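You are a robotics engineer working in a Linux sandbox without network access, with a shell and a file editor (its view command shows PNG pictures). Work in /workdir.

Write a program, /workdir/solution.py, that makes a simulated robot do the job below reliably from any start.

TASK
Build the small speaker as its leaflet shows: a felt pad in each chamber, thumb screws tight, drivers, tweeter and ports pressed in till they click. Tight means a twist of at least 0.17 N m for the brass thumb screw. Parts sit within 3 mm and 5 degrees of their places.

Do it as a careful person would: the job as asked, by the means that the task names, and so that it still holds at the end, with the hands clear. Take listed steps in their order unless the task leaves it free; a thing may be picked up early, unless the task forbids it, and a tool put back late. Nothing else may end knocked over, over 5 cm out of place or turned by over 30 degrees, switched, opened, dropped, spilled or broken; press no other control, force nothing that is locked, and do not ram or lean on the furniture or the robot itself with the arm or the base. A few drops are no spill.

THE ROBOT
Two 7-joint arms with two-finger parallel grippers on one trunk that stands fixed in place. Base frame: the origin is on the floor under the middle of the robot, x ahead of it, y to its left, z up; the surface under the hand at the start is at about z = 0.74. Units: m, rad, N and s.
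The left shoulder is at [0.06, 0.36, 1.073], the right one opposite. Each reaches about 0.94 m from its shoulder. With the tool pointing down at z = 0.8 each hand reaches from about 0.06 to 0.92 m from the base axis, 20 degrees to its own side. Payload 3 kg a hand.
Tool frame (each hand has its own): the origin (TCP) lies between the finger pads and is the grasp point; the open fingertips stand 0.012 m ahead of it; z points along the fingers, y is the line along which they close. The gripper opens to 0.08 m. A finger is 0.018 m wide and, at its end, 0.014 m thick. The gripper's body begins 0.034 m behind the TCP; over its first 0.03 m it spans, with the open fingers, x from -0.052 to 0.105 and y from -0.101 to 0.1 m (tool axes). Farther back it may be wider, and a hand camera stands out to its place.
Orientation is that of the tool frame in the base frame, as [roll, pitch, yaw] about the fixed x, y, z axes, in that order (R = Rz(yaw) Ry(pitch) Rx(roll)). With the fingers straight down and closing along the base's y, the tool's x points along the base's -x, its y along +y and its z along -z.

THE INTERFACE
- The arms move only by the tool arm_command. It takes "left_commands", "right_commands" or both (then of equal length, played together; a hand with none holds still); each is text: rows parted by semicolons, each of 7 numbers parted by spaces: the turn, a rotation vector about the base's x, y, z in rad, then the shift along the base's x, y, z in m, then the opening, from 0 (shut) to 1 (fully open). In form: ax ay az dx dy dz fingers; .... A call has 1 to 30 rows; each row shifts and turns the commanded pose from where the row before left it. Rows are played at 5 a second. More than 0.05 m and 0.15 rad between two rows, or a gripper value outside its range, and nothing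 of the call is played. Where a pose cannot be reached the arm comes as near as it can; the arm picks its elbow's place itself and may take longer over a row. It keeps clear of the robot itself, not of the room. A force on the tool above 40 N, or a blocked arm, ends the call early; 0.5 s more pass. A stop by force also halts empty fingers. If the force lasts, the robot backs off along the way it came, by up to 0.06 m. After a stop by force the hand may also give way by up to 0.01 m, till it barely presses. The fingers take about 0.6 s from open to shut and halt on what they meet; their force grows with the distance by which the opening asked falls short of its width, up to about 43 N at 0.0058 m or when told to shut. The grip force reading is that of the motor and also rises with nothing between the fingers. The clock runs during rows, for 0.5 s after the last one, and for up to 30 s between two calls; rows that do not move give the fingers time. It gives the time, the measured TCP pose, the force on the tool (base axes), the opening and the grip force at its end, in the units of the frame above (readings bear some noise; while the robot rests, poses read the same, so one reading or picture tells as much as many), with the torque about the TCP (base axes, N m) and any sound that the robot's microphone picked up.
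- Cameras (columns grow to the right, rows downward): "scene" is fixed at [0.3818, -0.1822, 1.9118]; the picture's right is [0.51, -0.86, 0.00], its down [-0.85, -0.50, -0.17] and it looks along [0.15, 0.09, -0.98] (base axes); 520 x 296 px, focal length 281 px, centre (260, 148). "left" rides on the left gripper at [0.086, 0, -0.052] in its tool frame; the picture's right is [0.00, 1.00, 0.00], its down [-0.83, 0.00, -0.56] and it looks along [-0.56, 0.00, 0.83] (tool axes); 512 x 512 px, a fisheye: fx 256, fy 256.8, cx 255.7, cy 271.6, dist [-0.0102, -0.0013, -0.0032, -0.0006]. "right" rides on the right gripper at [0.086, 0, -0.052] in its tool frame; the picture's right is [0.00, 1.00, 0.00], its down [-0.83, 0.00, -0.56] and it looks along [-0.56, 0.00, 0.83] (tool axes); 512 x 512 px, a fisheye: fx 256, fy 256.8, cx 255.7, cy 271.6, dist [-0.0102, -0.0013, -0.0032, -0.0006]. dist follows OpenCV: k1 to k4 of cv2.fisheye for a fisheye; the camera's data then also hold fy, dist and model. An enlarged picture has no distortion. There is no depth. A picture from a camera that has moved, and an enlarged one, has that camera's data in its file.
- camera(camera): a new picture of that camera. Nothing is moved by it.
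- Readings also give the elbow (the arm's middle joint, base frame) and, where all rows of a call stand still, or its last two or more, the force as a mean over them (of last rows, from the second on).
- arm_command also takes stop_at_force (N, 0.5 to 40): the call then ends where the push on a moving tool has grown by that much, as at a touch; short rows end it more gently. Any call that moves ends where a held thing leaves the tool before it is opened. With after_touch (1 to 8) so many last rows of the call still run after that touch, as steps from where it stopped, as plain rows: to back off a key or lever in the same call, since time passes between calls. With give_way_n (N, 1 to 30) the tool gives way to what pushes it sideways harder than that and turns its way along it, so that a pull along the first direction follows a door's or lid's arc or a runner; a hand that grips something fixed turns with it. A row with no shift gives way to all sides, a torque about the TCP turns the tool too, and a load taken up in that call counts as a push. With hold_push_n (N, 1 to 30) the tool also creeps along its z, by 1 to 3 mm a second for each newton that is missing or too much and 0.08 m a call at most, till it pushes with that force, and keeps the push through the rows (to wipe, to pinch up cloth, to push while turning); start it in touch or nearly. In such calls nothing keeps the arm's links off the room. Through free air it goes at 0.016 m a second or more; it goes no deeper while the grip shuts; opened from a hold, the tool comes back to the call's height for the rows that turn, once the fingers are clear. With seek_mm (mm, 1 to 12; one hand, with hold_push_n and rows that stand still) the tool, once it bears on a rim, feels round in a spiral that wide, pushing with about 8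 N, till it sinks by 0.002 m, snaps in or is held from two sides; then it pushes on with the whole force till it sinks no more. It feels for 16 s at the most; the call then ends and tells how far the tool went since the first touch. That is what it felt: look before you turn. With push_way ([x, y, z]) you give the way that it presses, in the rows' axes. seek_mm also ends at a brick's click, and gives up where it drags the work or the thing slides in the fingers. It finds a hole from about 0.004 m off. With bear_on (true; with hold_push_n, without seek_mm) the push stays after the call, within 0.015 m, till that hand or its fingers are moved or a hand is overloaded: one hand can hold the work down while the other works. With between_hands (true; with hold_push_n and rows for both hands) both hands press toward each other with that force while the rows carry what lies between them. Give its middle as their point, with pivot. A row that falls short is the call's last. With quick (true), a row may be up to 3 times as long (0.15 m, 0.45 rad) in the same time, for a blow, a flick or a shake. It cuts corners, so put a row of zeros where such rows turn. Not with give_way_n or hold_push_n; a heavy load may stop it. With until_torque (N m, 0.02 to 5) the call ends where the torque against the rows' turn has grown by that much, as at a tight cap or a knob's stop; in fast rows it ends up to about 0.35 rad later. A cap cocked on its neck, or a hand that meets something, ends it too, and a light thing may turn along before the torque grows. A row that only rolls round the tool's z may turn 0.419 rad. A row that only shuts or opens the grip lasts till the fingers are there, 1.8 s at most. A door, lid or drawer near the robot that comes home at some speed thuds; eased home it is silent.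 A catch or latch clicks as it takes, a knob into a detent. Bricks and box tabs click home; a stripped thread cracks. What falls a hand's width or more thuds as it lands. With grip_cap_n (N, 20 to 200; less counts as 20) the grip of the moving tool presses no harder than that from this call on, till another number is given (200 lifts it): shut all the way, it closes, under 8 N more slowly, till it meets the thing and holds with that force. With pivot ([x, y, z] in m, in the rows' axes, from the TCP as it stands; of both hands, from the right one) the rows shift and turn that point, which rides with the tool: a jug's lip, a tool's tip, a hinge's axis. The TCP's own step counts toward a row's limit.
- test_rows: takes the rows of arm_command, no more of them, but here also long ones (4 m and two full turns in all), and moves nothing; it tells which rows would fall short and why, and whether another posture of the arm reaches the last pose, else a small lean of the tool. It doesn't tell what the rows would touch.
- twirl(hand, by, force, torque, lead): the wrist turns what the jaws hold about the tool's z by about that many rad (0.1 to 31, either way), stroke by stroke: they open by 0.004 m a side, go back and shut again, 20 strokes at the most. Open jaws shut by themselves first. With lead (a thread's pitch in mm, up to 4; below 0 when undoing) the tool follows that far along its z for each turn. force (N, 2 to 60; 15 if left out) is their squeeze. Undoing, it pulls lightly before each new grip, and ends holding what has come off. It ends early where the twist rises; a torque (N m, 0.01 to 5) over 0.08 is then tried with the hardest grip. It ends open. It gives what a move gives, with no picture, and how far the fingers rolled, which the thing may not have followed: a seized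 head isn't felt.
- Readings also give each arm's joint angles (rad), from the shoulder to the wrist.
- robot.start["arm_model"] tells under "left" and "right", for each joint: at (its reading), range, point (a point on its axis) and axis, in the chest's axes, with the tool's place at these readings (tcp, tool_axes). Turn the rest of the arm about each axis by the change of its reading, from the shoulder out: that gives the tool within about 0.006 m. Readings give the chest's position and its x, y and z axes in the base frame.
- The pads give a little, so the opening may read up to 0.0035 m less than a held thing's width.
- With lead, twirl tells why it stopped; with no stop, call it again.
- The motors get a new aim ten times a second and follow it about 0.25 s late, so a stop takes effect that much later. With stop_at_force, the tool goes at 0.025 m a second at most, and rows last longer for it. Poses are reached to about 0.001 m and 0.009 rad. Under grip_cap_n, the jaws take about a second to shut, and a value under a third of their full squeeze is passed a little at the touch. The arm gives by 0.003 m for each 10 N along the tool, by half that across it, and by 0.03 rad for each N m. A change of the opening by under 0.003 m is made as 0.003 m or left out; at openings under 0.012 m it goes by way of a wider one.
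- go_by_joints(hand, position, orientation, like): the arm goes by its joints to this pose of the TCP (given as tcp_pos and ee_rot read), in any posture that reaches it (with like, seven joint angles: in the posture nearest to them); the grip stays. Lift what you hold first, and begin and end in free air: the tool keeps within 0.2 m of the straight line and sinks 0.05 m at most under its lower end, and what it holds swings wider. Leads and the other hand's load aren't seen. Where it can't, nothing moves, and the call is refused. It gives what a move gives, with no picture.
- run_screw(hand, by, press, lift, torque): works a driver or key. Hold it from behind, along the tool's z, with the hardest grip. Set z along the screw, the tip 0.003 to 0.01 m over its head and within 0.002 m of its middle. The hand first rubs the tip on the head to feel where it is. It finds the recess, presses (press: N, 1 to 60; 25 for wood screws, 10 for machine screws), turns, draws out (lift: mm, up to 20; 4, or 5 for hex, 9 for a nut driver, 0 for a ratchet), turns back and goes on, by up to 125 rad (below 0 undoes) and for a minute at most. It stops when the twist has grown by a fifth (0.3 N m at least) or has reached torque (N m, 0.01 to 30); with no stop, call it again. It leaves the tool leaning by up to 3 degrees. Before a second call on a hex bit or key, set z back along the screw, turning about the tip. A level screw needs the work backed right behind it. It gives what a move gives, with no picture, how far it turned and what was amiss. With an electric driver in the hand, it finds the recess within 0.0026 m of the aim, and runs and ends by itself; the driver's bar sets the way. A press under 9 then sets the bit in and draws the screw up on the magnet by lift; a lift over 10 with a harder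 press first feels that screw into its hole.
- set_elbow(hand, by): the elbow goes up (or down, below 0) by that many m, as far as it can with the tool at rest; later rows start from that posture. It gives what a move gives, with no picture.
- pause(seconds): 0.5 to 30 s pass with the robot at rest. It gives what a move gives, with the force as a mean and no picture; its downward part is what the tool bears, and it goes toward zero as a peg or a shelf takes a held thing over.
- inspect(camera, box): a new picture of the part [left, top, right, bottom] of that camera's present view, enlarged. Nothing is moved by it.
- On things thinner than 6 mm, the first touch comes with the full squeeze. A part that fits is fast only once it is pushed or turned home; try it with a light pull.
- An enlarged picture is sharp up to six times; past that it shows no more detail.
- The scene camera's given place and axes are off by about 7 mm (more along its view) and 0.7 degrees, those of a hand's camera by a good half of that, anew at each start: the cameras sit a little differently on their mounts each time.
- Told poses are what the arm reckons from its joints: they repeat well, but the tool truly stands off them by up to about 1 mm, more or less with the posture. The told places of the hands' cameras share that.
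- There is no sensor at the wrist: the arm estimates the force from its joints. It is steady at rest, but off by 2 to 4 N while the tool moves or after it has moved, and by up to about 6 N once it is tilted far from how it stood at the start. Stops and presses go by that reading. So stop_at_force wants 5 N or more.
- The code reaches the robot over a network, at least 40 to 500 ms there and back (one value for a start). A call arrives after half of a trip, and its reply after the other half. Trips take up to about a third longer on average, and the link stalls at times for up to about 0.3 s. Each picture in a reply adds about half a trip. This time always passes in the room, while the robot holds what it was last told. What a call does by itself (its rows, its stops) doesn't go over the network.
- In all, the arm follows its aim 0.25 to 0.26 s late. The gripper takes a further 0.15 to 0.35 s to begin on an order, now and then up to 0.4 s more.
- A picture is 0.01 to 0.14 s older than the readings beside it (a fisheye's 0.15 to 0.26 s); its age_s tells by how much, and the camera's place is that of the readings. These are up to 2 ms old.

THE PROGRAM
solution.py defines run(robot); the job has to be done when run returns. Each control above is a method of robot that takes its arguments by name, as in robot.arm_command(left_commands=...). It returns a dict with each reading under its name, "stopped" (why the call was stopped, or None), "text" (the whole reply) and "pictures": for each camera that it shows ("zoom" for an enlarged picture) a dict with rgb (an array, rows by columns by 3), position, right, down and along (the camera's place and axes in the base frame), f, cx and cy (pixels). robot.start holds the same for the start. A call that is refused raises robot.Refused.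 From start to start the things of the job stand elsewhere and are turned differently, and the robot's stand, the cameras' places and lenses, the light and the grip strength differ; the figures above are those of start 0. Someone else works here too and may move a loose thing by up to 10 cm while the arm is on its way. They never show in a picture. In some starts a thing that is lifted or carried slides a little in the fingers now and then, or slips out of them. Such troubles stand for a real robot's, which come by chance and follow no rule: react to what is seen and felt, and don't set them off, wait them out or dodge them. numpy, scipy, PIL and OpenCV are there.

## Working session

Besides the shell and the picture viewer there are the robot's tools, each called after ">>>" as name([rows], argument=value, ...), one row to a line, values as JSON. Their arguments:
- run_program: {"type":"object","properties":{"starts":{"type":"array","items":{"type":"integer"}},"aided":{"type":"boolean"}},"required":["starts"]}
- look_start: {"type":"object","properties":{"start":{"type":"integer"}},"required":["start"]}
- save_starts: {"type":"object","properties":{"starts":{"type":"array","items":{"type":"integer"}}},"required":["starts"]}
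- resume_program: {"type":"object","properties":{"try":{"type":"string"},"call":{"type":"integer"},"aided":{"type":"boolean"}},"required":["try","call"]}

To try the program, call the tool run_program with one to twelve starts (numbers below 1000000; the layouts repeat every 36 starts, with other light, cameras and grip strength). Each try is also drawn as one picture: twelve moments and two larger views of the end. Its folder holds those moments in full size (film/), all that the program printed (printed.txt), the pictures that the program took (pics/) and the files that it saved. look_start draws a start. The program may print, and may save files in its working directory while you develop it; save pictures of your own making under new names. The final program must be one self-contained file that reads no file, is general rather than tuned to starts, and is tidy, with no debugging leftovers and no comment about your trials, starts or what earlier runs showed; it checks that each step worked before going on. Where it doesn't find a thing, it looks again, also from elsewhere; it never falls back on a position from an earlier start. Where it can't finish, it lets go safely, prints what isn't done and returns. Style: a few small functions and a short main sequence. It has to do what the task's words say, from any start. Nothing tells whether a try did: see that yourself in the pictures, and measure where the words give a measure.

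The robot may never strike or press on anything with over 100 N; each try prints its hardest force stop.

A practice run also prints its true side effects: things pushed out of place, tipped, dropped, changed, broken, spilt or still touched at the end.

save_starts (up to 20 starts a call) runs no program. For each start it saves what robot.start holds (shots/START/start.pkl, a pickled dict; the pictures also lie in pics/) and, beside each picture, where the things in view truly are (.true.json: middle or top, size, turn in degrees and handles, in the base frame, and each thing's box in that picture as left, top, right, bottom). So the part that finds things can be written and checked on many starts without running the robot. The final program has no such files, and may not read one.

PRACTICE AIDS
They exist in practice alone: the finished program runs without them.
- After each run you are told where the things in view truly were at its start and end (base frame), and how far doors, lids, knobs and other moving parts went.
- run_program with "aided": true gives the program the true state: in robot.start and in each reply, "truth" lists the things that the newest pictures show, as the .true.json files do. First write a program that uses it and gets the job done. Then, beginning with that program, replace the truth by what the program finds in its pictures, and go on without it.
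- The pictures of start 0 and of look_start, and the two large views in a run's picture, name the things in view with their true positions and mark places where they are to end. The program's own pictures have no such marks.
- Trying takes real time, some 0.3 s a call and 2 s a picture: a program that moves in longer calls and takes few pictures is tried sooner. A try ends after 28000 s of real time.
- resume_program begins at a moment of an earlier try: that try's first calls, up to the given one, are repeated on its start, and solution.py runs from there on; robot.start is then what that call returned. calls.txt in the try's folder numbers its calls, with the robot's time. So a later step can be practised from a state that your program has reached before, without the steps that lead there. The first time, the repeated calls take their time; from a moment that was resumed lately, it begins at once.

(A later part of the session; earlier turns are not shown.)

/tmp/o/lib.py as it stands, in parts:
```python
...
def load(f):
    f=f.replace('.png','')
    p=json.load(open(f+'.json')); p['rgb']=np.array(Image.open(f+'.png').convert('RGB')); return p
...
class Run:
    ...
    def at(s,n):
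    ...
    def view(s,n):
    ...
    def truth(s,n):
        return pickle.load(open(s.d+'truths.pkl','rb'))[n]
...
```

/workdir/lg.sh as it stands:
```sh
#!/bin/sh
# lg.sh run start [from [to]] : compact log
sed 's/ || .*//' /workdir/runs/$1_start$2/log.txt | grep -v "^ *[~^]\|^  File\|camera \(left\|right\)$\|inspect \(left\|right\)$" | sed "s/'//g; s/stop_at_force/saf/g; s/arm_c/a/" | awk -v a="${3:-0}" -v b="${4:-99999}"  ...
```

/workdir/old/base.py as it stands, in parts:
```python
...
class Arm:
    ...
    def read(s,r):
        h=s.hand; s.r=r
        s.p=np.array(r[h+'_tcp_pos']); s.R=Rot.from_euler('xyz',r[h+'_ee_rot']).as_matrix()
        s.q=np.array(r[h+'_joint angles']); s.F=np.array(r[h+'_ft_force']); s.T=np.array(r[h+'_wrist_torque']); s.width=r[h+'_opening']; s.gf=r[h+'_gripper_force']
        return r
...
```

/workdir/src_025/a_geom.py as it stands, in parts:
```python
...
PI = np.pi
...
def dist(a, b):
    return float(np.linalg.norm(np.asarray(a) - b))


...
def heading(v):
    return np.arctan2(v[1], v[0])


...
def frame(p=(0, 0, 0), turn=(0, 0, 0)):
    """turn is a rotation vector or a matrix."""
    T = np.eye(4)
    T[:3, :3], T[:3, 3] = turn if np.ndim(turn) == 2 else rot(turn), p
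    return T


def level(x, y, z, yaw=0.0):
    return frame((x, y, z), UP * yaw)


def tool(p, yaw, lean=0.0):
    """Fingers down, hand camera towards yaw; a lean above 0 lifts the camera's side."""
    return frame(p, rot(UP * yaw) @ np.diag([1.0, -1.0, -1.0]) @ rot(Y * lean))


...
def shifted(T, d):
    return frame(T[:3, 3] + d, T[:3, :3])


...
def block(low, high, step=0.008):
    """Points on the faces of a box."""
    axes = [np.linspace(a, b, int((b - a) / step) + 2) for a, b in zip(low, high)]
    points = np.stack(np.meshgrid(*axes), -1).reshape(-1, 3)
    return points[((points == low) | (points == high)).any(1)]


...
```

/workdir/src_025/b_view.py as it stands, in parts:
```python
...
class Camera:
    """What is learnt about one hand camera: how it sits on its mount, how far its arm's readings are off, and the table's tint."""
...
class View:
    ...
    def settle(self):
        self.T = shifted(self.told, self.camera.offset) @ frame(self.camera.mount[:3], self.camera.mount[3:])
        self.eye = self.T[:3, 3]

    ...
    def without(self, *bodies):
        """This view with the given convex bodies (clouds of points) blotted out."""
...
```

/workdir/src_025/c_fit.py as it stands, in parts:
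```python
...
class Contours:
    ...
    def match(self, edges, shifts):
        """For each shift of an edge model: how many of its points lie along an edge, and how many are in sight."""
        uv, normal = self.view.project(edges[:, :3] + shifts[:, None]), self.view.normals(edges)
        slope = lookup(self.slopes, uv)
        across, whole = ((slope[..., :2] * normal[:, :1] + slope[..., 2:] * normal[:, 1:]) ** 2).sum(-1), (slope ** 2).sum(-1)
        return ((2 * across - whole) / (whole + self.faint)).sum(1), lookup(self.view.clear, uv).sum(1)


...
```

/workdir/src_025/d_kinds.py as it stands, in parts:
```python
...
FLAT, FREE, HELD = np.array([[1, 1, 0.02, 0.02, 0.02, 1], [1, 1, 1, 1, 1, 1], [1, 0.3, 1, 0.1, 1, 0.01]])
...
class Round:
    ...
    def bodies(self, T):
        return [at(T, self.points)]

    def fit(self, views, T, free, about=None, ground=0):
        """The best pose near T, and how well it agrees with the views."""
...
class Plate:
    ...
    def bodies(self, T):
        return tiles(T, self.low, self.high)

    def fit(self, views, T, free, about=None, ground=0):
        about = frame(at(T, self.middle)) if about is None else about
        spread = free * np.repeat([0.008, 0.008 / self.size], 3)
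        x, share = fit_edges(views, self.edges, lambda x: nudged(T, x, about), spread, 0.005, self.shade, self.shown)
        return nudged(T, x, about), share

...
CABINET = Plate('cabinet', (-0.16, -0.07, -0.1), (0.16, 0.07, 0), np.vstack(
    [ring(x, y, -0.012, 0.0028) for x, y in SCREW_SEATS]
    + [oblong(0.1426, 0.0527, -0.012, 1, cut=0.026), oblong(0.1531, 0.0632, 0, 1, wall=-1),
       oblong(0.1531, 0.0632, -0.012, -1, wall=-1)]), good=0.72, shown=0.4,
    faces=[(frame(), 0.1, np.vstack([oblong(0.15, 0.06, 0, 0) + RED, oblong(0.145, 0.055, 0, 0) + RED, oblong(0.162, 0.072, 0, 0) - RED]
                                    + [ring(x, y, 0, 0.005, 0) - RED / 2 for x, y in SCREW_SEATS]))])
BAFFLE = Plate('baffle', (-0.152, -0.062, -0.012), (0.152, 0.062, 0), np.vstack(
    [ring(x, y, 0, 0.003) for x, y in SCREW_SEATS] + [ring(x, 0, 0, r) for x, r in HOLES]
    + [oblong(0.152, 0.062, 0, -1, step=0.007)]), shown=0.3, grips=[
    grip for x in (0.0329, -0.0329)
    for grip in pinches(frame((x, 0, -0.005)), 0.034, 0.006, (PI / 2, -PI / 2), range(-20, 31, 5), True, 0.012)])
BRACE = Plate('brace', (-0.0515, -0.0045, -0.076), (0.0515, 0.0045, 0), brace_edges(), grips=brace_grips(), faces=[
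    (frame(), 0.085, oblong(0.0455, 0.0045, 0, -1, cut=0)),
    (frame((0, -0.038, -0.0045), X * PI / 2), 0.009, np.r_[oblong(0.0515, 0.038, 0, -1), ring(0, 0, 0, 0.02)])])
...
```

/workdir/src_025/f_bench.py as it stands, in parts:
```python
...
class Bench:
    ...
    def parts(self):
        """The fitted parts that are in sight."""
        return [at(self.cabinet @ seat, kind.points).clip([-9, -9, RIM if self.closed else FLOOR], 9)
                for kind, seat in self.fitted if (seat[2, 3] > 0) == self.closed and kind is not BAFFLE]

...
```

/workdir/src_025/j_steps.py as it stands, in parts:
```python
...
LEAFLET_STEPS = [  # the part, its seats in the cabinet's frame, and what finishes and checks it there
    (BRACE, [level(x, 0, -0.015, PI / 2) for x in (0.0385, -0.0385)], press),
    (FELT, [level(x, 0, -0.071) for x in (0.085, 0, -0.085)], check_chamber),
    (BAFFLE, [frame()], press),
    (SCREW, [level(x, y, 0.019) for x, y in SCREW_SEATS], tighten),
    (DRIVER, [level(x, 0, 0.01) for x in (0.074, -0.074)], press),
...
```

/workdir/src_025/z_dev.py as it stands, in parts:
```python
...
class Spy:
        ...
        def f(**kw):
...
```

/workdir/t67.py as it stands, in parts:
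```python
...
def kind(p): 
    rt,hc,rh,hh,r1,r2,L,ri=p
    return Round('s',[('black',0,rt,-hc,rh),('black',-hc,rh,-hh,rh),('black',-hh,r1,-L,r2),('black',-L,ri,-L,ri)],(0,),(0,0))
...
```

View /workdir/m.png

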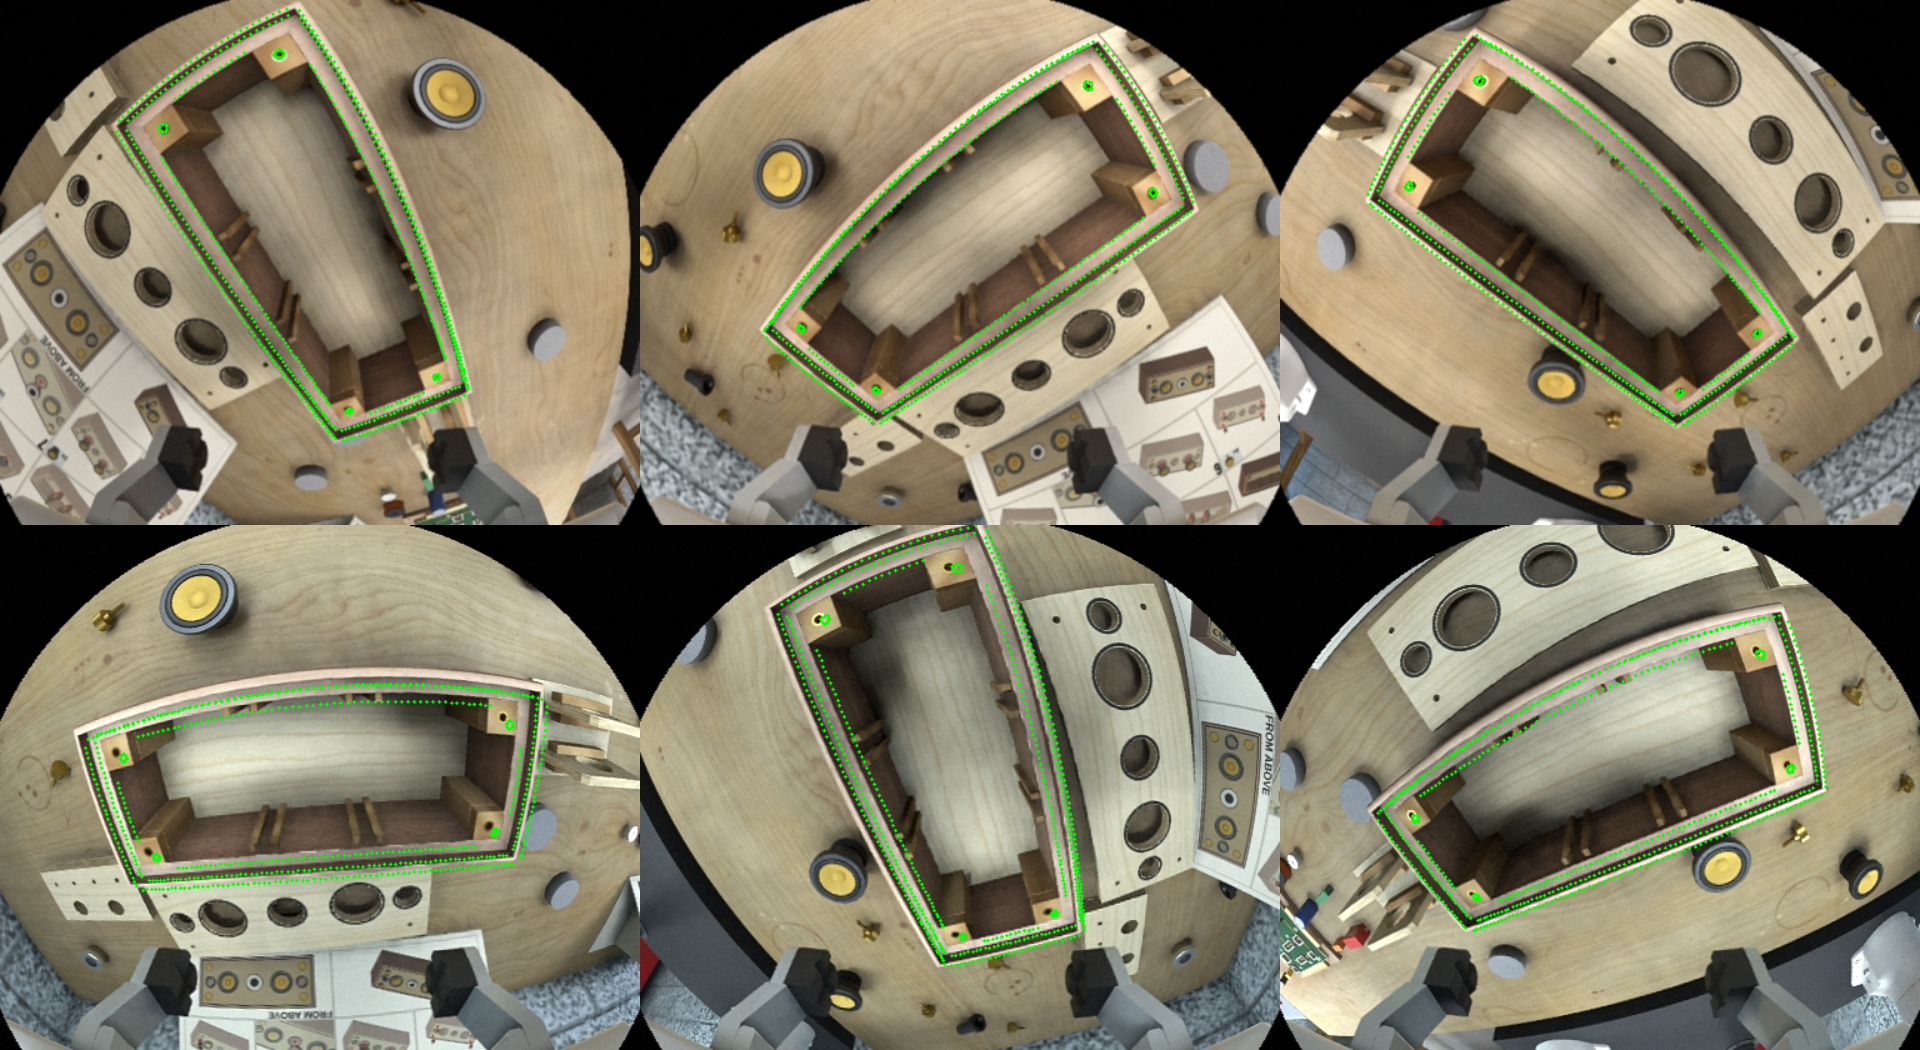

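```bash
cd /workdir && cat > t87.py <<'EOF'
from lib import *
R=Run(25,48); b=R.at(69)
cab=level(0.589,0.04,0.84,np.radians(90))
for k in (29,31,33,64,67,69,53,55,60):
    v=R.view(k); v.camera=Camera(); v.settle()
    T,m=max((CABINET.fit([v],shifted(cab,(x,y,0)),FLAT*[1,1,50,1,1,1]) for x in (-.008,0,.008) for y in (-.008,0,.008)),key=lambda f:f[1])
    print(k,R.files[k][2],v.eye.round(3),'cam',np.degrees(heading(v.tool[:3,0])).round(),((T[:3,3]-cab[:3,3])*1000).round(1),np.degrees(heading(T[:3,0])).round(1),round(m,2), json.load(open(R.files[k][0][:-4]+'.json')).get('age_s'))
print([ (t['name'],t['centre']) for t in R.truth(69) if 'cab' in t['name']])
p=json.load(open(R.files[69][0][:-4]+'.json')); print(p)
EOF
python3 t87.py; W=200 ./lg.sh 025 48 61 69; grep -h "< calibrate" runs/02[45]*/log.txt | sed 's/< calibrate [0-9]*s //; s/\] \[.*\[err/] err/; s/true.*//' | awk '{print}' | grep left | cut -c1-100
```

```text
29 left [0.518 0.045 1.021] cam 175.0 [-5.4 -6.1 -1. ] 89.8 1.0 0.225
31 left [0.61  0.106 1.021] cam 72.0 [-4.8  2.8 -1.4] 89.7 0.99 0.226
33 left [0.651 0.009 1.02 ] cam -25.0 [ 3.4  1.1 -1. ] 89.8 1.0 0.225
64 left [0.517 0.047 1.02 ] cam 175.0 [-5.4 -5.8 -1.1] 89.9 1.0 0.252
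67 left [0.609 0.105 1.021] cam 72.0 [-4.7  2.9 -1.5] 89.7 1.0 0.223
69 left [0.651 0.008 1.022] cam -25.0 [ 3.7  1.5 -1.2] 89.9 1.0 0.221
53 right [ 0.556 -0.026  1.022] cam -118.0 [ 0.5 -0.  -3.4] 89.9 1.0 0.178
55 right [0.536 0.081 1.022] cam 140.0 [ 0.4 -0.  -3.1] 89.7 1.0 0.19
60 right [0.64  0.084 1.021] cam 42.0 [ 0.1 -0.8 -3.4] 89.8 0.98 0.172
[('small speaker cabinet', [0.589, 0.04, 0.79])]
{'position': [0.6508, 0.0084, 1.0215], 'right': [-0.4307, -0.9025, 0.0031], 'down': [-0.7469, 0.3584, 0.5602], 'along': [-0.5066, 0.239, -0.8284], 'f': 256.0, 'cx': 255.7, 'cy': 271.6, 'fy': 256.8, 'dist': [-0.0102, -0.0013, -0.0032, -0.0006], 'model': 'fisheye', 'age_s': 0.221}
  #61 a30 t197.7 R p[0.3594,-0.3743,1.2779] F[-1.1,1.3,-1.2] w0.08 q7 -0.543  
  #62 a4 t199.1 R p[0.3201,-0.3975,1.2999] F[-2.2,-0.1,-0.2] w0.08 q7 -0.401  
  #63 a22 t204.2 L p[0.6055,0.0411,0.9689] F[-0.2,-0.1,-0.3] w0.08 q7 0.536  
  #65 a17 t209.1 L p[0.5849,0.0276,0.9692] F[0.0,0.8,0.2] w0.08 q7 -1.141  
  #66 a2 t210.2 L p[0.5845,0.0241,0.9692] F[-0.8,1.5,0.5] w0.08 q7 -1.131  
  #68 a17 t214.9 L p[0.5747,0.0467,0.9694] F[0.9,1.5,-0.3] w0.08 q7 -2.775  
< calibrate 4s left [-0.0018 -0.0008 -0.0015 -0.0037 -0.0018  0.003 ] [0.5827 0.0439 0.84  ] yaw 89.6 tilt 0 [err [-6.3  3.9 -0. ] true tilt 0 yaw -90.0]
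< align_arms 10s [0. 0. 0.]
> best_found leaflet [(0.48, [0.8379 0.0374 0.7403] yaw 91.2 tilt 0), (0.25, [0.8342 0.2084 0.7399] yaw 89.9 tilt 0)]
> best_found leaflet [(0.7, [0.7794 0.7613 0.7408] yaw 89.8 tilt 0), (0.33, [0.7604 0.5505 0.74  ] yaw 179.6 tilt 0)]
> best_found baffle [(0.7, [ 0.749  -0.0003  0.7744] yaw 94.1 tilt 0), (0.25, [0.7334 0.138  0.7744] yaw 93.8 tilt 0)]
> best_found brace [(0.79, [0.5338 0.3114 0.8247] yaw 91.9 tilt 0), (0.74, [0.5857 0.3119 0.8252] yaw 91.9 tilt 0), (0.37, [ 0.9992 -0.2561  0.8251] yaw 10.2 tilt 0)]
< learn_bench 51s low [ 0.21  -0.556] blocks [[ 0.749  -0.0003  0.7624] yaw 94.1 tilt 0, [0.5597 0.3116 0.767 ] yaw 91.9 tilt 0, [ 0.7199 -0.2596  0.7651] yaw 90.1 tilt 0]
> fetch ===== brace (2 to go) after call 69
left [-0.0003 -0.0006  0.0029  0.0028 -0.0025  0.0001] err [-0.4 -2.7 -0. ] 
left [ 0.0024  0.0033  0.0084  0.0038  0.001  -0.0028] err [ 2.6 -0.1 -0. ] 
left [-0.0015 -0.0013 -0.0044 -0.0004  0.0034  0.0021] err [-2.1 -1.6 -0. ] 
left [-0.0028 -0.0017  0.0002 -0.0037 -0.0032 -0.0028] err [-2.1  0.7  0. ] 
left [-0.0028 -0.0014 -0.0035  0.0005  0.0005  0.0009] err [0.3 0.9 0. ] 
left [ 0.0059 -0.0019 -0.0026 -0.0028  0.0029  0.0018] err [-1.5  0.6 -0. ] 
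left [ 0.0006 -0.0013  0.0016 -0.0021  0.0011  0.0013] err [-2.  -0.9  0. ] 
left [ 0.0002 -0.0011  0.0025 -0.0052  0.0027  0.0013] err [ 0.2 -2.2 -0. ] 
left [-0.0007  0.0045  0.0022  0.003   0.0008  0.0006] err [-0.2  2.2 -0. ] 
left [-0.0022  0.0015 -0.0023 -0.003   0.0005  0.0008] err [ 2.   0.6 -0. ] 
left [-0.0029  0.0002 -0.0016  0.0009  0.003   0.0016] err [-1.8  1.5  0. ] 
left [ 0.0019 -0.0014  0.0031  0.0006  0.0021  0.0012] err [-2.   0.1 -0. ] 
left [-0.0006  0.0017  0.0054 -0.0025 -0.0035 -0.0017] err [-0.4  1.9 -0. ] 
left [-0.0011 -0.0009  0.0024 -0.0002 -0.0012 -0.0015] err [-0.2 -2.3 -0. ] 
left [ 0.0006  0.0018  0.0089 -0.0032  0.001   0.0013] err [-2.  -0.9 -0. ] 
left [ 0.0007  0.0013 -0.0039  0.0003 -0.0043 -0.0008] err [ 0.1  1.7 -0. ] 
left [-0.0005  0.0044  0.0031  0.0072  0.0034  0.0029] err [ 1.  -2.3 -0. ] 
left [ 0.0002  0.0062 -0.0026  0.0003 -0.0052 -0.0031] err [ 1.9  0.2 -0. ] 
left [-0.0011  0.0012  0.0001  0.0097 -0.0001 -0.0009] err [-0.9  1.  -0. ] 
left [-0.002  -0.0013 -0.0015 -0.0054  0.0002 -0.0026] err [-6.5  3.8 -0. ] 
left [-0.0018 -0.0008 -0.0015 -0.0037 -0.0018  0.003 ] err [-6.3  3.9 -0. ] 
left [-0.0014  0.0014 -0.      0.0001 -0.0015 -0.0025] err [-1.5  0.  -0. ] 
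left [-0.0016 -0.0032  0.0015  0.0006  0.0026  0.0018] err [-2.3 -0.  -0. ] 
left [ 0.0027 -0.0017  0.0025  0.0004 -0.0012  0.0002] err [-1.6  0.4 -0. ] 
left [-0.0014  0.0034 -0.0071  0.0009 -0.0038 -0.0031] err [-1.6  0.8 -0. ] 
```

```bash
cd /workdir && for f in runs/02[45]*/log.txt; do grep -A1 "^< in_hand" $f | grep -v "^--" | paste - - | sed "s/< in_hand [0-9]*s merit //; s/< check_load [0-9]*s//; s/held.*\[err/err/; s/true tilt/tt/; s/yaw.*//; s|^|$(echo $f | cut -c6-16) |"; done | grep -v "start48" > o1.txt; wc -l o1.txt; python3 - <<'EOF'
import re,numpy as np
L=open('/workdir/o1.txt').read().strip().split('\n'); M=[]
for l in L:
    m=re.match(r'(\S+) (\S+) moved \[(.*?)\] turned (\d+)\s+(\w+) err \[(.*?)\] tt (\d+)',l)
    if not m: continue
    mv=np.array(m[3].split(),float); e=np.array(m[6].split(),float); M.append(float(m[2]))
    if np.linalg.norm(mv)>3.5 or int(m[4])>3 or np.linalg.norm(e)>2.5 or float(m[2])<0.6: print(l)
print(np.percentile(M,[0,5,25,50,75]))
EOF
```

```text
71 o1.txt
024_start1/ 0.79 moved [-3.5 -0.1 -0.6] turned 0	 True err [0.5 0.1 0.6] tt 0 
024_start13 0.67 moved [-3.5  1.6  1.2] turned 1	 True err [ 0.1 -0.1 -1.7] tt 0 
024_start13 0.70 moved [-2.9 -1.1  3.9] turned 0	 True err [-0.9 -0.5 -0.4] tt 1 
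024_start15 0.65 moved [ 2.8  2.4 -0.3] turned 0	 True err [-0.1 -0.1  0.6] tt 1 
024_start17 0.76 moved [0.1 3.  1. ] turned 1	 True err [ 1.7  1.5 -1.2] tt 0 
024_start3/ 0.49 moved [ 1.1 -1.3 -1.1] turned 0	 False err [ 1.1 -0.5 -0.4] tt 0 
024_start5/ 0.66 moved [-5.5  0.4  0.7] turned 1	 True err [-1.3 -1.3 -0.6] tt 0 
024_start5/ 0.85 moved [-5.2 -0.4  0.7] turned 1	 True err [-0.7 -0.8  0. ] tt 1 
024_start6/ 0.72 moved [-4.4  1.7  1.6] turned 1	 True err [ 0.8  0.6 -0.8] tt 0 
024_start6/ 0.80 moved [-3.8  1.7 10.1] turned 1	 True err [-0.1  0.6  0.1] tt 1 
024_start7/ 0.57 moved [2.  1.8 0.4] turned 1	 True err [ 0.4 -1.1 -0.1] tt 1 
025_start36 0.68 moved [1.2 2.2 2. ] turned 1	 True err [ 1.9 -0.3 -1.7] tt 0 
025_start37 0.77 moved [-3.6  2.4  0.1] turned 0	 True err [ 0.2 -0.6  0.3] tt 0 
025_start37 0.77 moved [-3.7  0.5 -0.5] turned 1	 True err [ 0.4 -0.9  0.8] tt 1 
025_start38 0.73 moved [-8.8 -0.1 -0.7] turned 0	 True err [ 0.9 -0.3  0.9] tt 1 
025_start41 0.63 moved [ 3.8  1.8 -0.5] turned 0	 True err [1.3 0.5 0.7] tt 0 
025_start43 0.64 moved [-4.2  0.9  1.4] turned 1	 True err [-1.6 -0.9 -0.6] tt 1 
025_start43 0.66 moved [-4.   2.4 -0.1] turned 1	 True err [-0.6 -0.8  0.7] tt 0 
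025_start53 0.67 moved [0.7 1.7 1.7] turned 1	 True err [ 1.5  1.2 -2. ] tt 0 
[0.49 0.61 0.67 0.77 0.9 ]
```

```bash
cd /workdir && cat > t88.py <<'EOF'
from lib import *
out={False:[],True:[]}
for run,s in [(int(a),int(b)) for a,b in (x.split('/') for x in sys.argv[1:])]:
    R=Run(run,s); last=None; n=0; held=None; kind=None; phase=None
    for l in R.log:
        if m:=re.match(r'  #(\d+) camera',l): last=int(m[1])
        if m:=re.match(r'> fetch ===== ([a-z ]+) \(',l): kind={k.name:k for k,_,_ in LEAFLET_STEPS}[m[1]]
        if m:=re.match(r'< grasp \S+ held \[(.*?)\]',l): held=np.array(m[1].split(),float)
        if l.startswith(('> insert','> finished')): phase=l[2]
        if m:=re.match(r'< sight \S+ True \[(.*?)\] yaw (\S+) tilt \d+ \[err \[(.*?)\]',l):
            b=R.at(last); closed=b.closed or (kind is BAFFLE and phase=='f'); n+=1
            if closed and n%4: continue
            T=level(*np.array(m[1].split(),float),np.radians(float(m[2]))); e=np.array(m[3].split(),float)/1000
            if np.linalg.norm(e)>0.004: continue
            b.cabinet=T; v=R.view(last).without(*b.parts()); K=BAFFLE if closed else CABINET
            if phase=='i':
                if kind is BRACE: v=v.without(*BRACE.bodies(v.tool@frame(held,X*PI)))
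                elif kind is BAFFLE: v=v.without(at(v.tool,block((-.07,-.2,0),(.07,.2,.016),.02)))
                else: v=v.without(at(v.tool@frame(held,X*PI),kind.points))
            fits=[K.fit([v],T@frame((x,y,0)),FLAT) for x,y in ((0,0),(.006,0),(-.006,0),(.013,0),(-.013,0),(0,.005),(0,-.005),(0,.011),(0,-.011))]
            ok=[dist(f[0][:3,3],T[:3,3])<0.003 for f in fits]
            out[closed].append((fits[0][1],max([f[1] for f,o in zip(fits,ok) if not o],default=0),*ok,f'{s}/{last}/{kind.name[:4]}{phase}'))
for c,v in out.items():
    A=np.array([x[:-1] for x in v],float); print('closed' if c else 'open',len(v),'true',np.percentile(A[:,0],[0,5,25,50]).round(2),'false',np.percentile(A[:,1],[50,75,95,100]).round(2),'capture',A[:,2:].mean(0).round(2),'close calls',[(x[-1],round(x[0],2),round(x[1],2)) for x in v if x[1]>x[0]-0.1])
EOF
(python3 t88.py 25/48 25/36 25/38 24/1 24/3 24/4 > o1.txt & python3 t88.py 25/41 25/43 25/37 24/5 24/6 24/9 > o2.txt; wait); cat o1.txt o2.txt
```

```text
open 43 true [0.83 0.87 0.94 0.95] false [0.65 0.74 0.86 0.88] capture [1.   0.95 0.86 0.   0.   0.88 1.   0.   0.  ] close calls [('38/130/felti', np.float64(0.86), np.float64(0.77)), ('1/129/felti', np.float64(0.83), np.float64(0.77)), ('4/141/felti', np.float64(0.96), np.float64(0.88))]
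closed 23 true [0.57 0.64 0.8  0.89] false [0.44 0.58 0.62 0.64] capture [1.   0.57 0.48 0.   0.   0.78 0.48 0.   0.  ] close calls [('38/486/porti', np.float64(0.63), np.float64(0.59)), ('38/559/porti', np.float64(0.7), np.float64(0.64)), ('1/561/portf', np.float64(0.57), np.float64(0.51))]
open 50 true [0.85 0.88 0.94 0.96] false [0.64 0.73 0.86 0.99] capture [1.   0.9  0.86 0.   0.   0.9  1.   0.   0.  ] close calls [('41/140/felti', np.float64(1.0), np.float64(0.99)), ('43/140/felti', np.float64(0.93), np.float64(0.87)), ('6/123/felti', np.float64(0.86), np.float64(0.78)), ('9/156/felti', np.float64(0.95), np.float64(0.93))]
closed 27 true [0.55 0.61 0.76 0.85] false [0.46 0.54 0.6  0.64] capture [1.   0.59 0.67 0.   0.   0.85 0.52 0.   0.  ] close calls [('41/520/porti', np.float64(0.67), np.float64(0.6)), ('5/550/portf', np.float64(0.6), np.float64(0.51)), ('9/525/portf', np.float64(0.63), np.float64(0.55))]
```

```bash
cd /workdir; wc -l src/*.py; cat src/a_geom.py src/b_view.py src/c_fit.py
```

```text
  138 src/a_geom.py
  100 src/b_view.py
  202 src/c_fit.py
  185 src/d_kinds.py
  237 src/e_arm.py
  142 src/f_bench.py
  144 src/g_move.py
  130 src/h_look.py
  184 src/i_carry.py
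  190 src/j_steps.py
  117 src/z_dev.py
   15 src/zz_felt.py
    3 src/zz_late.py
    5 src/zz_late2.py
    6 src/zz_learn.py
 1798 total
"""Builds the small speaker: braces, felt pads, baffle, thumb screws, drivers, tweeter and ports.

The hand cameras find everything. A part that lies the wrong way up is passed from hand to hand.
A part that slips or does not seat is looked for and fetched again.
Units are m, rad and N; a pose is a 4 x 4 matrix in the base frame.
"""
import time
from collections import namedtuple
from contextlib import suppress
from copy import copy
from functools import lru_cache
from itertools import accumulate, cycle, islice, product

import cv2
import numpy as np
from scipy.optimize import least_squares
from scipy.spatial import cKDTree
from scipy.spatial.transform import Rotation

PI = np.pi
X, Y, UP = np.eye(3)
TABLE, FLOOR, RIM = 0.74, 0.749, 0.84  # heights of the table and of the cabinet's floor and rim


class Mishap(Exception):
    """A step went wrong in a way that another attempt may mend."""


class Missing(Exception):
    """A step cannot be done."""


# ---------------------------------------------------------------- frames

def rot(v):
    return cv2.Rodrigues(np.asarray(v, float))[0]


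def rotvec(R):
    return Rotation.from_matrix(R).as_rotvec()


def unit(v):
    return v / np.maximum(np.linalg.norm(v, axis=-1, keepdims=True), 1e-12)


def dist(a, b):
    return float(np.linalg.norm(np.asarray(a) - b))


def angle(a, b):
    return float(np.arccos(np.clip(np.dot(a, b), -1, 1)))


def swing(a, b):
    """The shortest turn from direction a to direction b."""
    return unit(np.cross(a, b)) * angle(a, b)


def wrap(a, period=2 * PI):
    return (a + period / 2) % period - period / 2


def heading(v):
    return np.arctan2(v[1], v[0])


def compass(n):
    return np.arange(n) * 2 * PI / n


def frame(p=(0, 0, 0), turn=(0, 0, 0)):
    """turn is a rotation vector or a matrix."""
    T = np.eye(4)
    T[:3, :3], T[:3, 3] = turn if np.ndim(turn) == 2 else rot(turn), p
    return T


def level(x, y, z, yaw=0.0):
    return frame((x, y, z), UP * yaw)


def tool(p, yaw, lean=0.0):
    """Fingers down, hand camera towards yaw; a lean above 0 lifts the camera's side."""
    return frame(p, rot(UP * yaw) @ np.diag([1.0, -1.0, -1.0]) @ rot(Y * lean))


def along(p, axis):
    """A frame at p whose z is the given axis."""
    z = unit(np.asarray(axis, float))
    y = unit(np.cross(z, UP if abs(z[2]) < 0.9 else X))
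    return frame(p, np.c_[np.cross(y, z), y, z])


def at(T, points):
    return np.asarray(points) @ T[:3, :3].T + T[:3, 3]


def inv(T):
    return frame(-T[:3, 3] @ T[:3, :3], T[:3, :3].T)


def shifted(T, d):
    return frame(T[:3, 3] + d, T[:3, :3])


def backed(T, d):
    return shifted(T, -d * T[:3, 2])


def nudged(T, x, about):
    """T shifted by x[:3] and turned by x[3:], both in the frame about."""
    return about @ frame(x[:3], x[3:6]) @ inv(about) @ T


def grid(T, half, step):
    """Points of the xy plane of T; columns follow x and rows follow y."""
    x, y = np.meshgrid(*(np.arange(-round(h / step), round(h / step) + 1) * step for h in np.broadcast_to(half, 2)))
    return at(T, np.dstack([x, y, 0 * x]))


def block(low, high, step=0.008):
    """Points on the faces of a box."""
    axes = [np.linspace(a, b, int((b - a) / step) + 2) for a, b in zip(low, high)]
    points = np.stack(np.meshgrid(*axes), -1).reshape(-1, 3)
    return points[((points == low) | (points == high)).any(1)]


def tiles(T, low, high):
    """A box as a list of small boxes, each given by its corners."""
    cuts = [np.linspace(a, b, int((b - a) / 0.115) + 2) for a, b in zip(low[:2], high[:2])]
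    return [at(T, list(product(x, y, (low[2], high[2])))) for x, y in product(*(zip(c, c[1:]) for c in cuts))]


def circle(z, radius, n=24):
    return np.c_[radius * np.cos(compass(n)), radius * np.sin(compass(n)), np.full(n, z)]


# ---------------------------------------------------------------- pictures

def lookup(image, uv):
    uv = uv.astype(np.float32)
    return cv2.remap(image, uv[..., 0].copy(), uv[..., 1].copy(), cv2.INTER_LINEAR)


class Camera:
    """What is learnt about one hand camera: how it sits on its mount, how far its arm's readings are off, and the table's tint."""

    def __init__(self):
        self.mount, self.offset, self.wood = np.zeros(6), np.zeros(3), np.zeros(3, np.float32)


class View:
    """One picture. clear is 1 where nothing is known to be in the way."""

    def __init__(self, picture, camera):
        u, _, vt = np.linalg.svd(np.c_[picture['right'], picture['down'], picture['along']])
        self.camera, self.told = camera, frame(picture['position'], u @ vt)
        self.focal = np.array([picture['f'], picture.get('fy', picture['f'])])
        self.centre, self.lens = np.array([picture['cx'], picture['cy']]), picture.get('dist')
        rgb = cv2.GaussianBlur(picture['rgb'].astype(np.float32), (0, 0), 0.7)
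        r, g, b = np.log(cv2.split(rgb + 6))
        self.tint = np.dstack([r - b, g - (r + b) / 2, (r + g + b) / 3])  # warmth, green, light
        self.glare = (rgb[..., :2].min(2) > 246).astype(np.float32)
        self.shade = {'light': rgb.mean(2), 'warmth': 100 * (r - b)}
        self.clear = np.zeros(r.shape, np.float32)
        self.clear[3:-3, 3:-3] = 1
        if self.lens is not None:
            self.clear *= cv2.circle(0 * self.clear, tuple(self.centre.astype(int).tolist()), 266, 1, -1)
        self.settle()

    def settle(self):
        self.T = shifted(self.told, self.camera.offset) @ frame(self.camera.mount[:3], self.camera.mount[3:])
        self.eye = self.T[:3, 3]

    def project(self, points):
        c = (np.asarray(points) - self.eye) @ self.T[:3, :3]
        if self.lens is None:
            return c[..., :2] / np.maximum(c[..., 2:], 1e-3) * self.focal + self.centre
        r = np.maximum(np.hypot(c[..., 0], c[..., 1]), 1e-9)
        off = np.arctan2(r, c[..., 2])
        bent = off * np.polyval([*self.lens[::-1], 1], np.minimum(off, 1.5) ** 2)
        return c[..., :2] * (bent / r)[..., None] * self.focal + self.centre

    def normals(self, edges):
        """The ways across the edges in the picture."""
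        return unit(self.project(edges[:, :3] + 1e-3 * edges[:, 3:6]) - self.project(edges[:, :3]))[:, ::-1] * [-1, 1]

    def sample(self, image, points):
        return lookup(image, self.project(points))

    def without(self, *bodies):
        """This view with the given convex bodies (clouds of points) blotted out."""
        other = copy(self)
        other.clear = self.clear.copy()
        for points in bodies:
            points = points[unit(points - self.eye) @ self.T[:3, 2] > 0.05]
            if len(points):
                hull = cv2.convexHull(self.project(points).round().astype(np.int32))
                cv2.drawContours(cv2.fillConvexPoly(other.clear, hull, 0), [hull], 0, 0, 3)
        return other

    def signs(self, points, blur=0):
        """How much the points look like each stuff, from -1 to 1, and whether they are in sight."""
        uv = self.project(points)
        warmth, green, light = cv2.split(lookup(self.tint, uv) - self.camera.wood)
        clear = (lookup(self.clear, uv) > 0.99).astype(np.float32)
        if blur:
            light -= cv2.GaussianBlur(light * clear, (0, 0), blur) / (cv2.GaussianBlur(clear, (0, 0), blur) + 1e-6)
        elif clear.any():
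            light -= np.percentile(light[clear > 0], 70)
        grey = np.minimum(-warmth / 0.08 - 2.5, light / 0.2 + 5)
        signs = {'grey': grey, 'black': np.maximum(grey, (-light - 2 * warmth - 0.85) / 0.3),
                 'brass': np.maximum(np.minimum(green / 0.03 - 2, warmth / 0.05 + 6), np.minimum(light / 0.1 - 4, 0)),
                 'red': np.minimum(-green / 0.02 - 1.5, warmth / 0.05 + 5)}
        sure = clear * (1 - lookup(self.glare, uv))
        return {stuff: np.clip(sign, -1, 1) * sure for stuff, sign in signs.items()}, clear

    def worth(self, points):
        """Near, steep views are worth most."""
        ray = self.eye - points
        return np.maximum(ray[..., 2], 0) / (ray ** 2).sum(-1)


def best_views(views, point, n=3):
    """The n views that show the surroundings of the point best."""
    patch = grid(frame(point), 0.02, 0.01)
    sight = [v.sample(v.clear, patch).mean() for v in views]
    ranked = sorted((-v.worth(point) * s, i) for i, (v, s) in enumerate(zip(views, sight)) if s > 0.5)
    return [views[i] for _, i in ranked[:n]]


def peaks(score, n, apart):
    """Row and column of the n highest peaks."""
    tops = np.argwhere((score >= cv2.dilate(score, np.ones((2 * apart + 1,) * 2))) & (score > 0))
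    return sorted(map(tuple, tops), key=lambda i: -score[i])[:n]


# ---------------------------------------------------------------- flat things, by their edges
# An edge model has one row for each point: its place, the way the edge runs, the way to its bright
# side (zero if either side may be), and the normal of a face that must be in sight for it to show.

RED = np.eye(12)[8]  # added to a row, it asks for a red surface there instead of an edge


def line(a, b, bright=(0, 0, 0), face=UP, step=0.004):
    run = np.subtract(b, a)
    n = max(2, int(np.linalg.norm(run) / step))
    return np.c_[a + np.outer((np.arange(n) + 0.5) / n, run), np.tile(np.r_[unit(run), bright, face], (n, 1))]


def ring(x, y, z, radius, bright=1, n=None):
    """bright is 1 for a bright outside and -1 for a bright inside."""
    out = circle(0, 1, n or 12 + 4 * int(radius / 0.004))
    return np.c_[out * radius + [x, y, z], np.cross(UP, out), bright * out, np.tile(UP, (len(out), 1))]


def oblong(hx, hy, z, bright, cut=0.003, wall=0, step=0.004):
    """wall is -1 for the edge of a wall that faces inward."""
    sides = []
    for out, h, half in ((X, hx, Y * (hy - cut)), (Y, hy, X * (hx - cut))):
        for way in (out, -out):
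            middle = way * h + UP * z
            sides.append(line(middle - half, middle + half, way * bright, way * wall if wall else UP, step))
    return np.vstack(sides)


def turned(edges, T):
    return np.c_[at(T, edges[:, :3]), (edges[:, 3:].reshape(-1, 3) @ T[:3, :3].T).reshape(-1, 9)]


def edge_hits(view, edges, reach, shade):
    """Looks for each edge within reach: which are in sight, which are found, where, their normals, and how many face the view."""
    points, run, bright, face = np.split(edges, 4, axis=1)
    uv, normal = view.project(points), view.normals(edges)
    across = np.cross(run, unit(view.eye - points))
    across = np.where(bright.any(1)[:, None], bright, unit(across))
    scale = (normal * (view.project(points + 1e-3 * across) - uv)).sum(1) * 1e3
    normal *= np.sign(scale)[:, None]
    steps = np.linspace(-1, 1, 25)
    s = steps * np.maximum(reach * np.abs(scale), 1.5)[:, None]
    P, d = uv[:, None] + s[..., None] * normal[:, None], 0.7 * normal[:, None]
    rise = lookup(view.shade[shade], P + d) - lookup(view.shade[shade], P - d)
    rise = np.where(bright.any(1)[:, None], rise, np.abs(rise))
    i, k = np.arange(len(uv)), np.argmax(rise * (1 - 0.3 * steps ** 2), 1)
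    weight = np.clip(rise - 0.7 * rise[i, k, None], 0, None) * (np.abs(s - s[i, k, None]) < 2)
    offset = (weight * s).sum(1) / np.maximum(weight.sum(1), 1e-9)
    facing = (face * unit(view.eye - points)).sum(1) > 0.12
    seen = facing & (lookup(view.clear, uv[None])[0] > 0.99)
    return seen, seen & (rise[i, k] > 5) & (k > 0) & (k < 24), uv + offset[:, None] * normal, normal, facing.sum()


def fit_edges(views, edges, place, spread, reach, shade='light', shown=0.6):
    """Fits the numbers x of the pose place(x), each likely within its spread of 0.

    Returns x and the share of the edges in sight that were found where the fit puts them.
    At least the share shown of the edges counts as in sight."""
    x, spread = np.zeros(len(spread)), np.array(spread)
    if not views:
        return x, 0
    for reach in np.geomspace(reach, 0.0015, 4):
        placed = turned(edges, place(x))
        hits = [edge_hits(v, placed, reach, shade) for v in views]

        def misses(x):
            points = at(place(x), edges[:, :3])
            return np.concatenate([((v.project(points[ok]) - uv[ok]) * n[ok]).sum(1) for v, (_, ok, uv, n, _) in zip(views, hits)])

        soft = max(0.4, reach * 300)
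        x = least_squares(lambda x: np.r_[soft * np.arctan(misses(x) / soft), 0.3 * x / spread], x, x_scale=spread, max_nfev=12).x
    return x, (np.abs(misses(x)) < 1).sum() / max(sum(hit[0].sum() for hit in hits), shown * hits[0][4], 20)


def sweep(views, edges, plane, half, yaws, shade, step=0.002):
    """The poses on a level plane where the edges match the views best."""
    r = int(np.hypot(*edges[:, :2].T).max() / step) + 1
    points = grid(plane, np.add(half, r * step), step)
    evidence, total = np.zeros(points.shape), 1e-6
    for view in views:
        image, (signs, clear) = view.sample(view.shade[shade], points), view.signs(points)
        slope = np.dstack([cv2.Sobel(image, -1, 1, 0), cv2.Sobel(image, -1, 0, 1)])
        weight = (cv2.erode(clear, np.ones((3, 3))) * view.worth(points))[..., None]
        evidence += weight * np.dstack([slope / (np.linalg.norm(slope, axis=2)[..., None] + 60), signs['red'] + 1])
        total = total + weight
    evidence, points = cv2.GaussianBlur((evidence / total).astype(np.float32), (0, 0), 1), points[r:-r, r:-r]
    best, best_yaw = np.zeros(points.shape[:2], np.float32), 0
    for yaw in yaws:
        placed, stencil = turned(edges, level(0, 0, 0, yaw)), np.zeros((2 * r + 1, 2 * r + 1, 3), np.float32)
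        np.add.at(stencil, tuple((placed[:, 1::-1] / step + r).round().astype(int).T), placed[:, 6:9])
        score = cv2.matchTemplate(evidence, stencil, cv2.TM_CCORR)
        best, best_yaw = np.maximum(score, best), np.where(score > best, yaw, best_yaw)
    return [frame(points[i], plane[:3, :3] @ rot(UP * best_yaw[i])) for i in peaks(best, 5, 5)]


# ---------------------------------------------------------------- round things, by their outlines

def looks(stuff, points, eye, up):
    """How a piece looks from the eye. Polished metal is grey where it mirrors the ceiling, and anything elsewhere."""
    yield stuff, points
    if stuff == 'mirror':
        ray = unit(points - eye)
        normal = unit(points * [1, 1, 0]) if np.ptp(points[:, 2]) else -np.sign(ray * UP)
        slant = (ray * normal).sum(1, keepdims=True)
        if (lit := (slant[:, 0] < 0) & ((ray - 2 * slant * normal) @ up > 0.2)).any():
            yield 'grey', points[lit]


class Patch:
    """What one view shows round a point, as a small picture without distortion. The ground hides what is below it."""
    HALF = 80

    def __init__(self, view, point, half, ground=0):
        T, self.ground = along(point, point - view.eye), [-9, -9, ground]
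        self.signs, _ = view.signs(grid(T, half, half / self.HALF))
        self.eye, self.axes, self.focal = view.eye, T[:3, :3], dist(point, view.eye) * self.HALF / half

    def paint(self, pieces, T):
        """A mask for each stuff of the pieces, which are listed from tail to head."""
        eye = at(inv(T), self.eye)
        labels, stuffs = np.zeros((2 * self.HALF + 1,) * 2, np.uint8), [None]
        for piece in sorted(pieces, key=lambda piece: -abs(piece[1][:, 2].mean() - eye[2])):
            for stuff, points in looks(*piece, eye, T[2, :3]):
                c = (np.maximum(at(T, points), self.ground) - self.eye) @ self.axes
                hull = cv2.convexHull((16 * (c[:, :2] / c[:, 2:] * self.focal + self.HALF)).astype(np.int32))
                stuffs += [stuff] * (stuff not in stuffs)
                cv2.fillConvexPoly(labels, hull, stuffs.index(stuff), shift=4)
        return {stuff: labels == k for k, stuff in enumerate(stuffs) if stuff in self.signs}, labels

    def score(self, pieces, T):
        return sum(self.signs[stuff][mask].sum() for stuff, mask in self.paint(pieces, T)[0].items())

    def tally(self, pieces, T):
        """Pixels that agree with the pose less those that do not (in a band round it, too), those in sight, and all."""
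        masks, labels = self.paint(pieces, T)
        band = (cv2.dilate(labels, np.ones((15, 15))) > 0) & (labels == 0)
        signs = np.concatenate([self.signs[stuff][mask] for stuff, mask in masks.items()])
        spill = np.max([self.signs[stuff][band] for stuff in masks], 0).clip(0)
        return signs.sum() - spill.sum(), np.count_nonzero(signs), len(signs)


class Contours:
    """The edges in a view, blurred by so many pixels; those fainter than given count little."""

    def __init__(self, view, blur, faint):
        tint, self.view, self.faint = cv2.GaussianBlur(view.tint[..., ::2].copy(), (0, 0), blur), view, faint
        self.slopes = np.dstack([cv2.Sobel(tint, -1, 1, 0), cv2.Sobel(tint, -1, 0, 1)]) * view.clear[..., None]

    def match(self, edges, shifts):
        """For each shift of an edge model: how many of its points lie along an edge, and how many are in sight."""
        uv, normal = self.view.project(edges[:, :3] + shifts[:, None]), self.view.normals(edges)
        slope = lookup(self.slopes, uv)
        across, whole = ((slope[..., :2] * normal[:, :1] + slope[..., 2:] * normal[:, 1:]) ** 2).sum(-1), (slope ** 2).sum(-1)
        return ((2 * across - whole) / (whole + self.faint)).sum(1), lookup(self.view.clear, uv).sum(1)


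def trace(views, outline, T):
    """The pose level with T whose outline best follows the edges in the views, and how well it does."""
    shifts = grid(frame(), 0.003, 0.0006).reshape(-1, 3)
    matches = [Contours(view, 0.7, 0.15).match(outline(T, view.eye), shifts) for view in views]
    hits, seen = np.sum(matches + [np.zeros((2, len(shifts)))], 0)
    merits = hits / (seen + 35) - 10 * np.linalg.norm(shifts, axis=1)
    return shifted(T, shifts[merits.argmax()]), merits.max()


def slide(view, outline, T, about):
    """Tries all the ways in which a part at T can have slid between the jaws of the tool at about.

    Returns the pose whose outline best follows the edges in the view, and how well it does."""
    contours, full = Contours(view, 2.5, 0.022), len(outline(T, view.eye))

    def merits(shifts, turn):
        hits, seen = contours.match(outline(nudged(T, np.r_[0, 0, 0, 0, turn, 0], about), view.eye), shifts @ about[:3, :3].T)
        return 1.6 * hits / (seen + 0.3 * full) - 4.9 * np.linalg.norm(shifts[:, ::2], axis=1) - 0.125 * abs(turn)

    shift, turn = -Y * (inv(about) @ T)[1, 3], 0
    for far, aside, wide, n, m in ((0.012, 0.0024, 0.73, 25, 29), (0.0015, 0.0008, 0.05, 10, 7)):
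        steps, turns = np.linspace(-far, far, n), turn + np.linspace(-wide, wide, m)
        shifts = shift + np.array(list(product(steps, np.linspace(-aside, aside, 5), steps)))
        table = np.array([merits(shifts, turn) for turn in turns])
        i, j = np.unravel_index(table.argmax(), table.shape)
        turn, shift = turns[i], shifts[j]
    return nudged(T, np.r_[shift, 0, turn, 0], about), table.max()


def climb(score, steps):
    """Pattern search for the numbers with the best score; the steps are halved after each round."""
    x = np.zeros(len(steps))
    best = score(x)
    for size in 0.5 ** np.arange(4):
        moves = [sign * size * step for step in np.diag(steps) if step.any() for sign in (1, -1)]
        for _ in range(12):
            start = x
            for move in moves:
                if (tried := score(x + move)) > best:
                    x, best = x + move, tried
            if x is start:
                break
    return x
```

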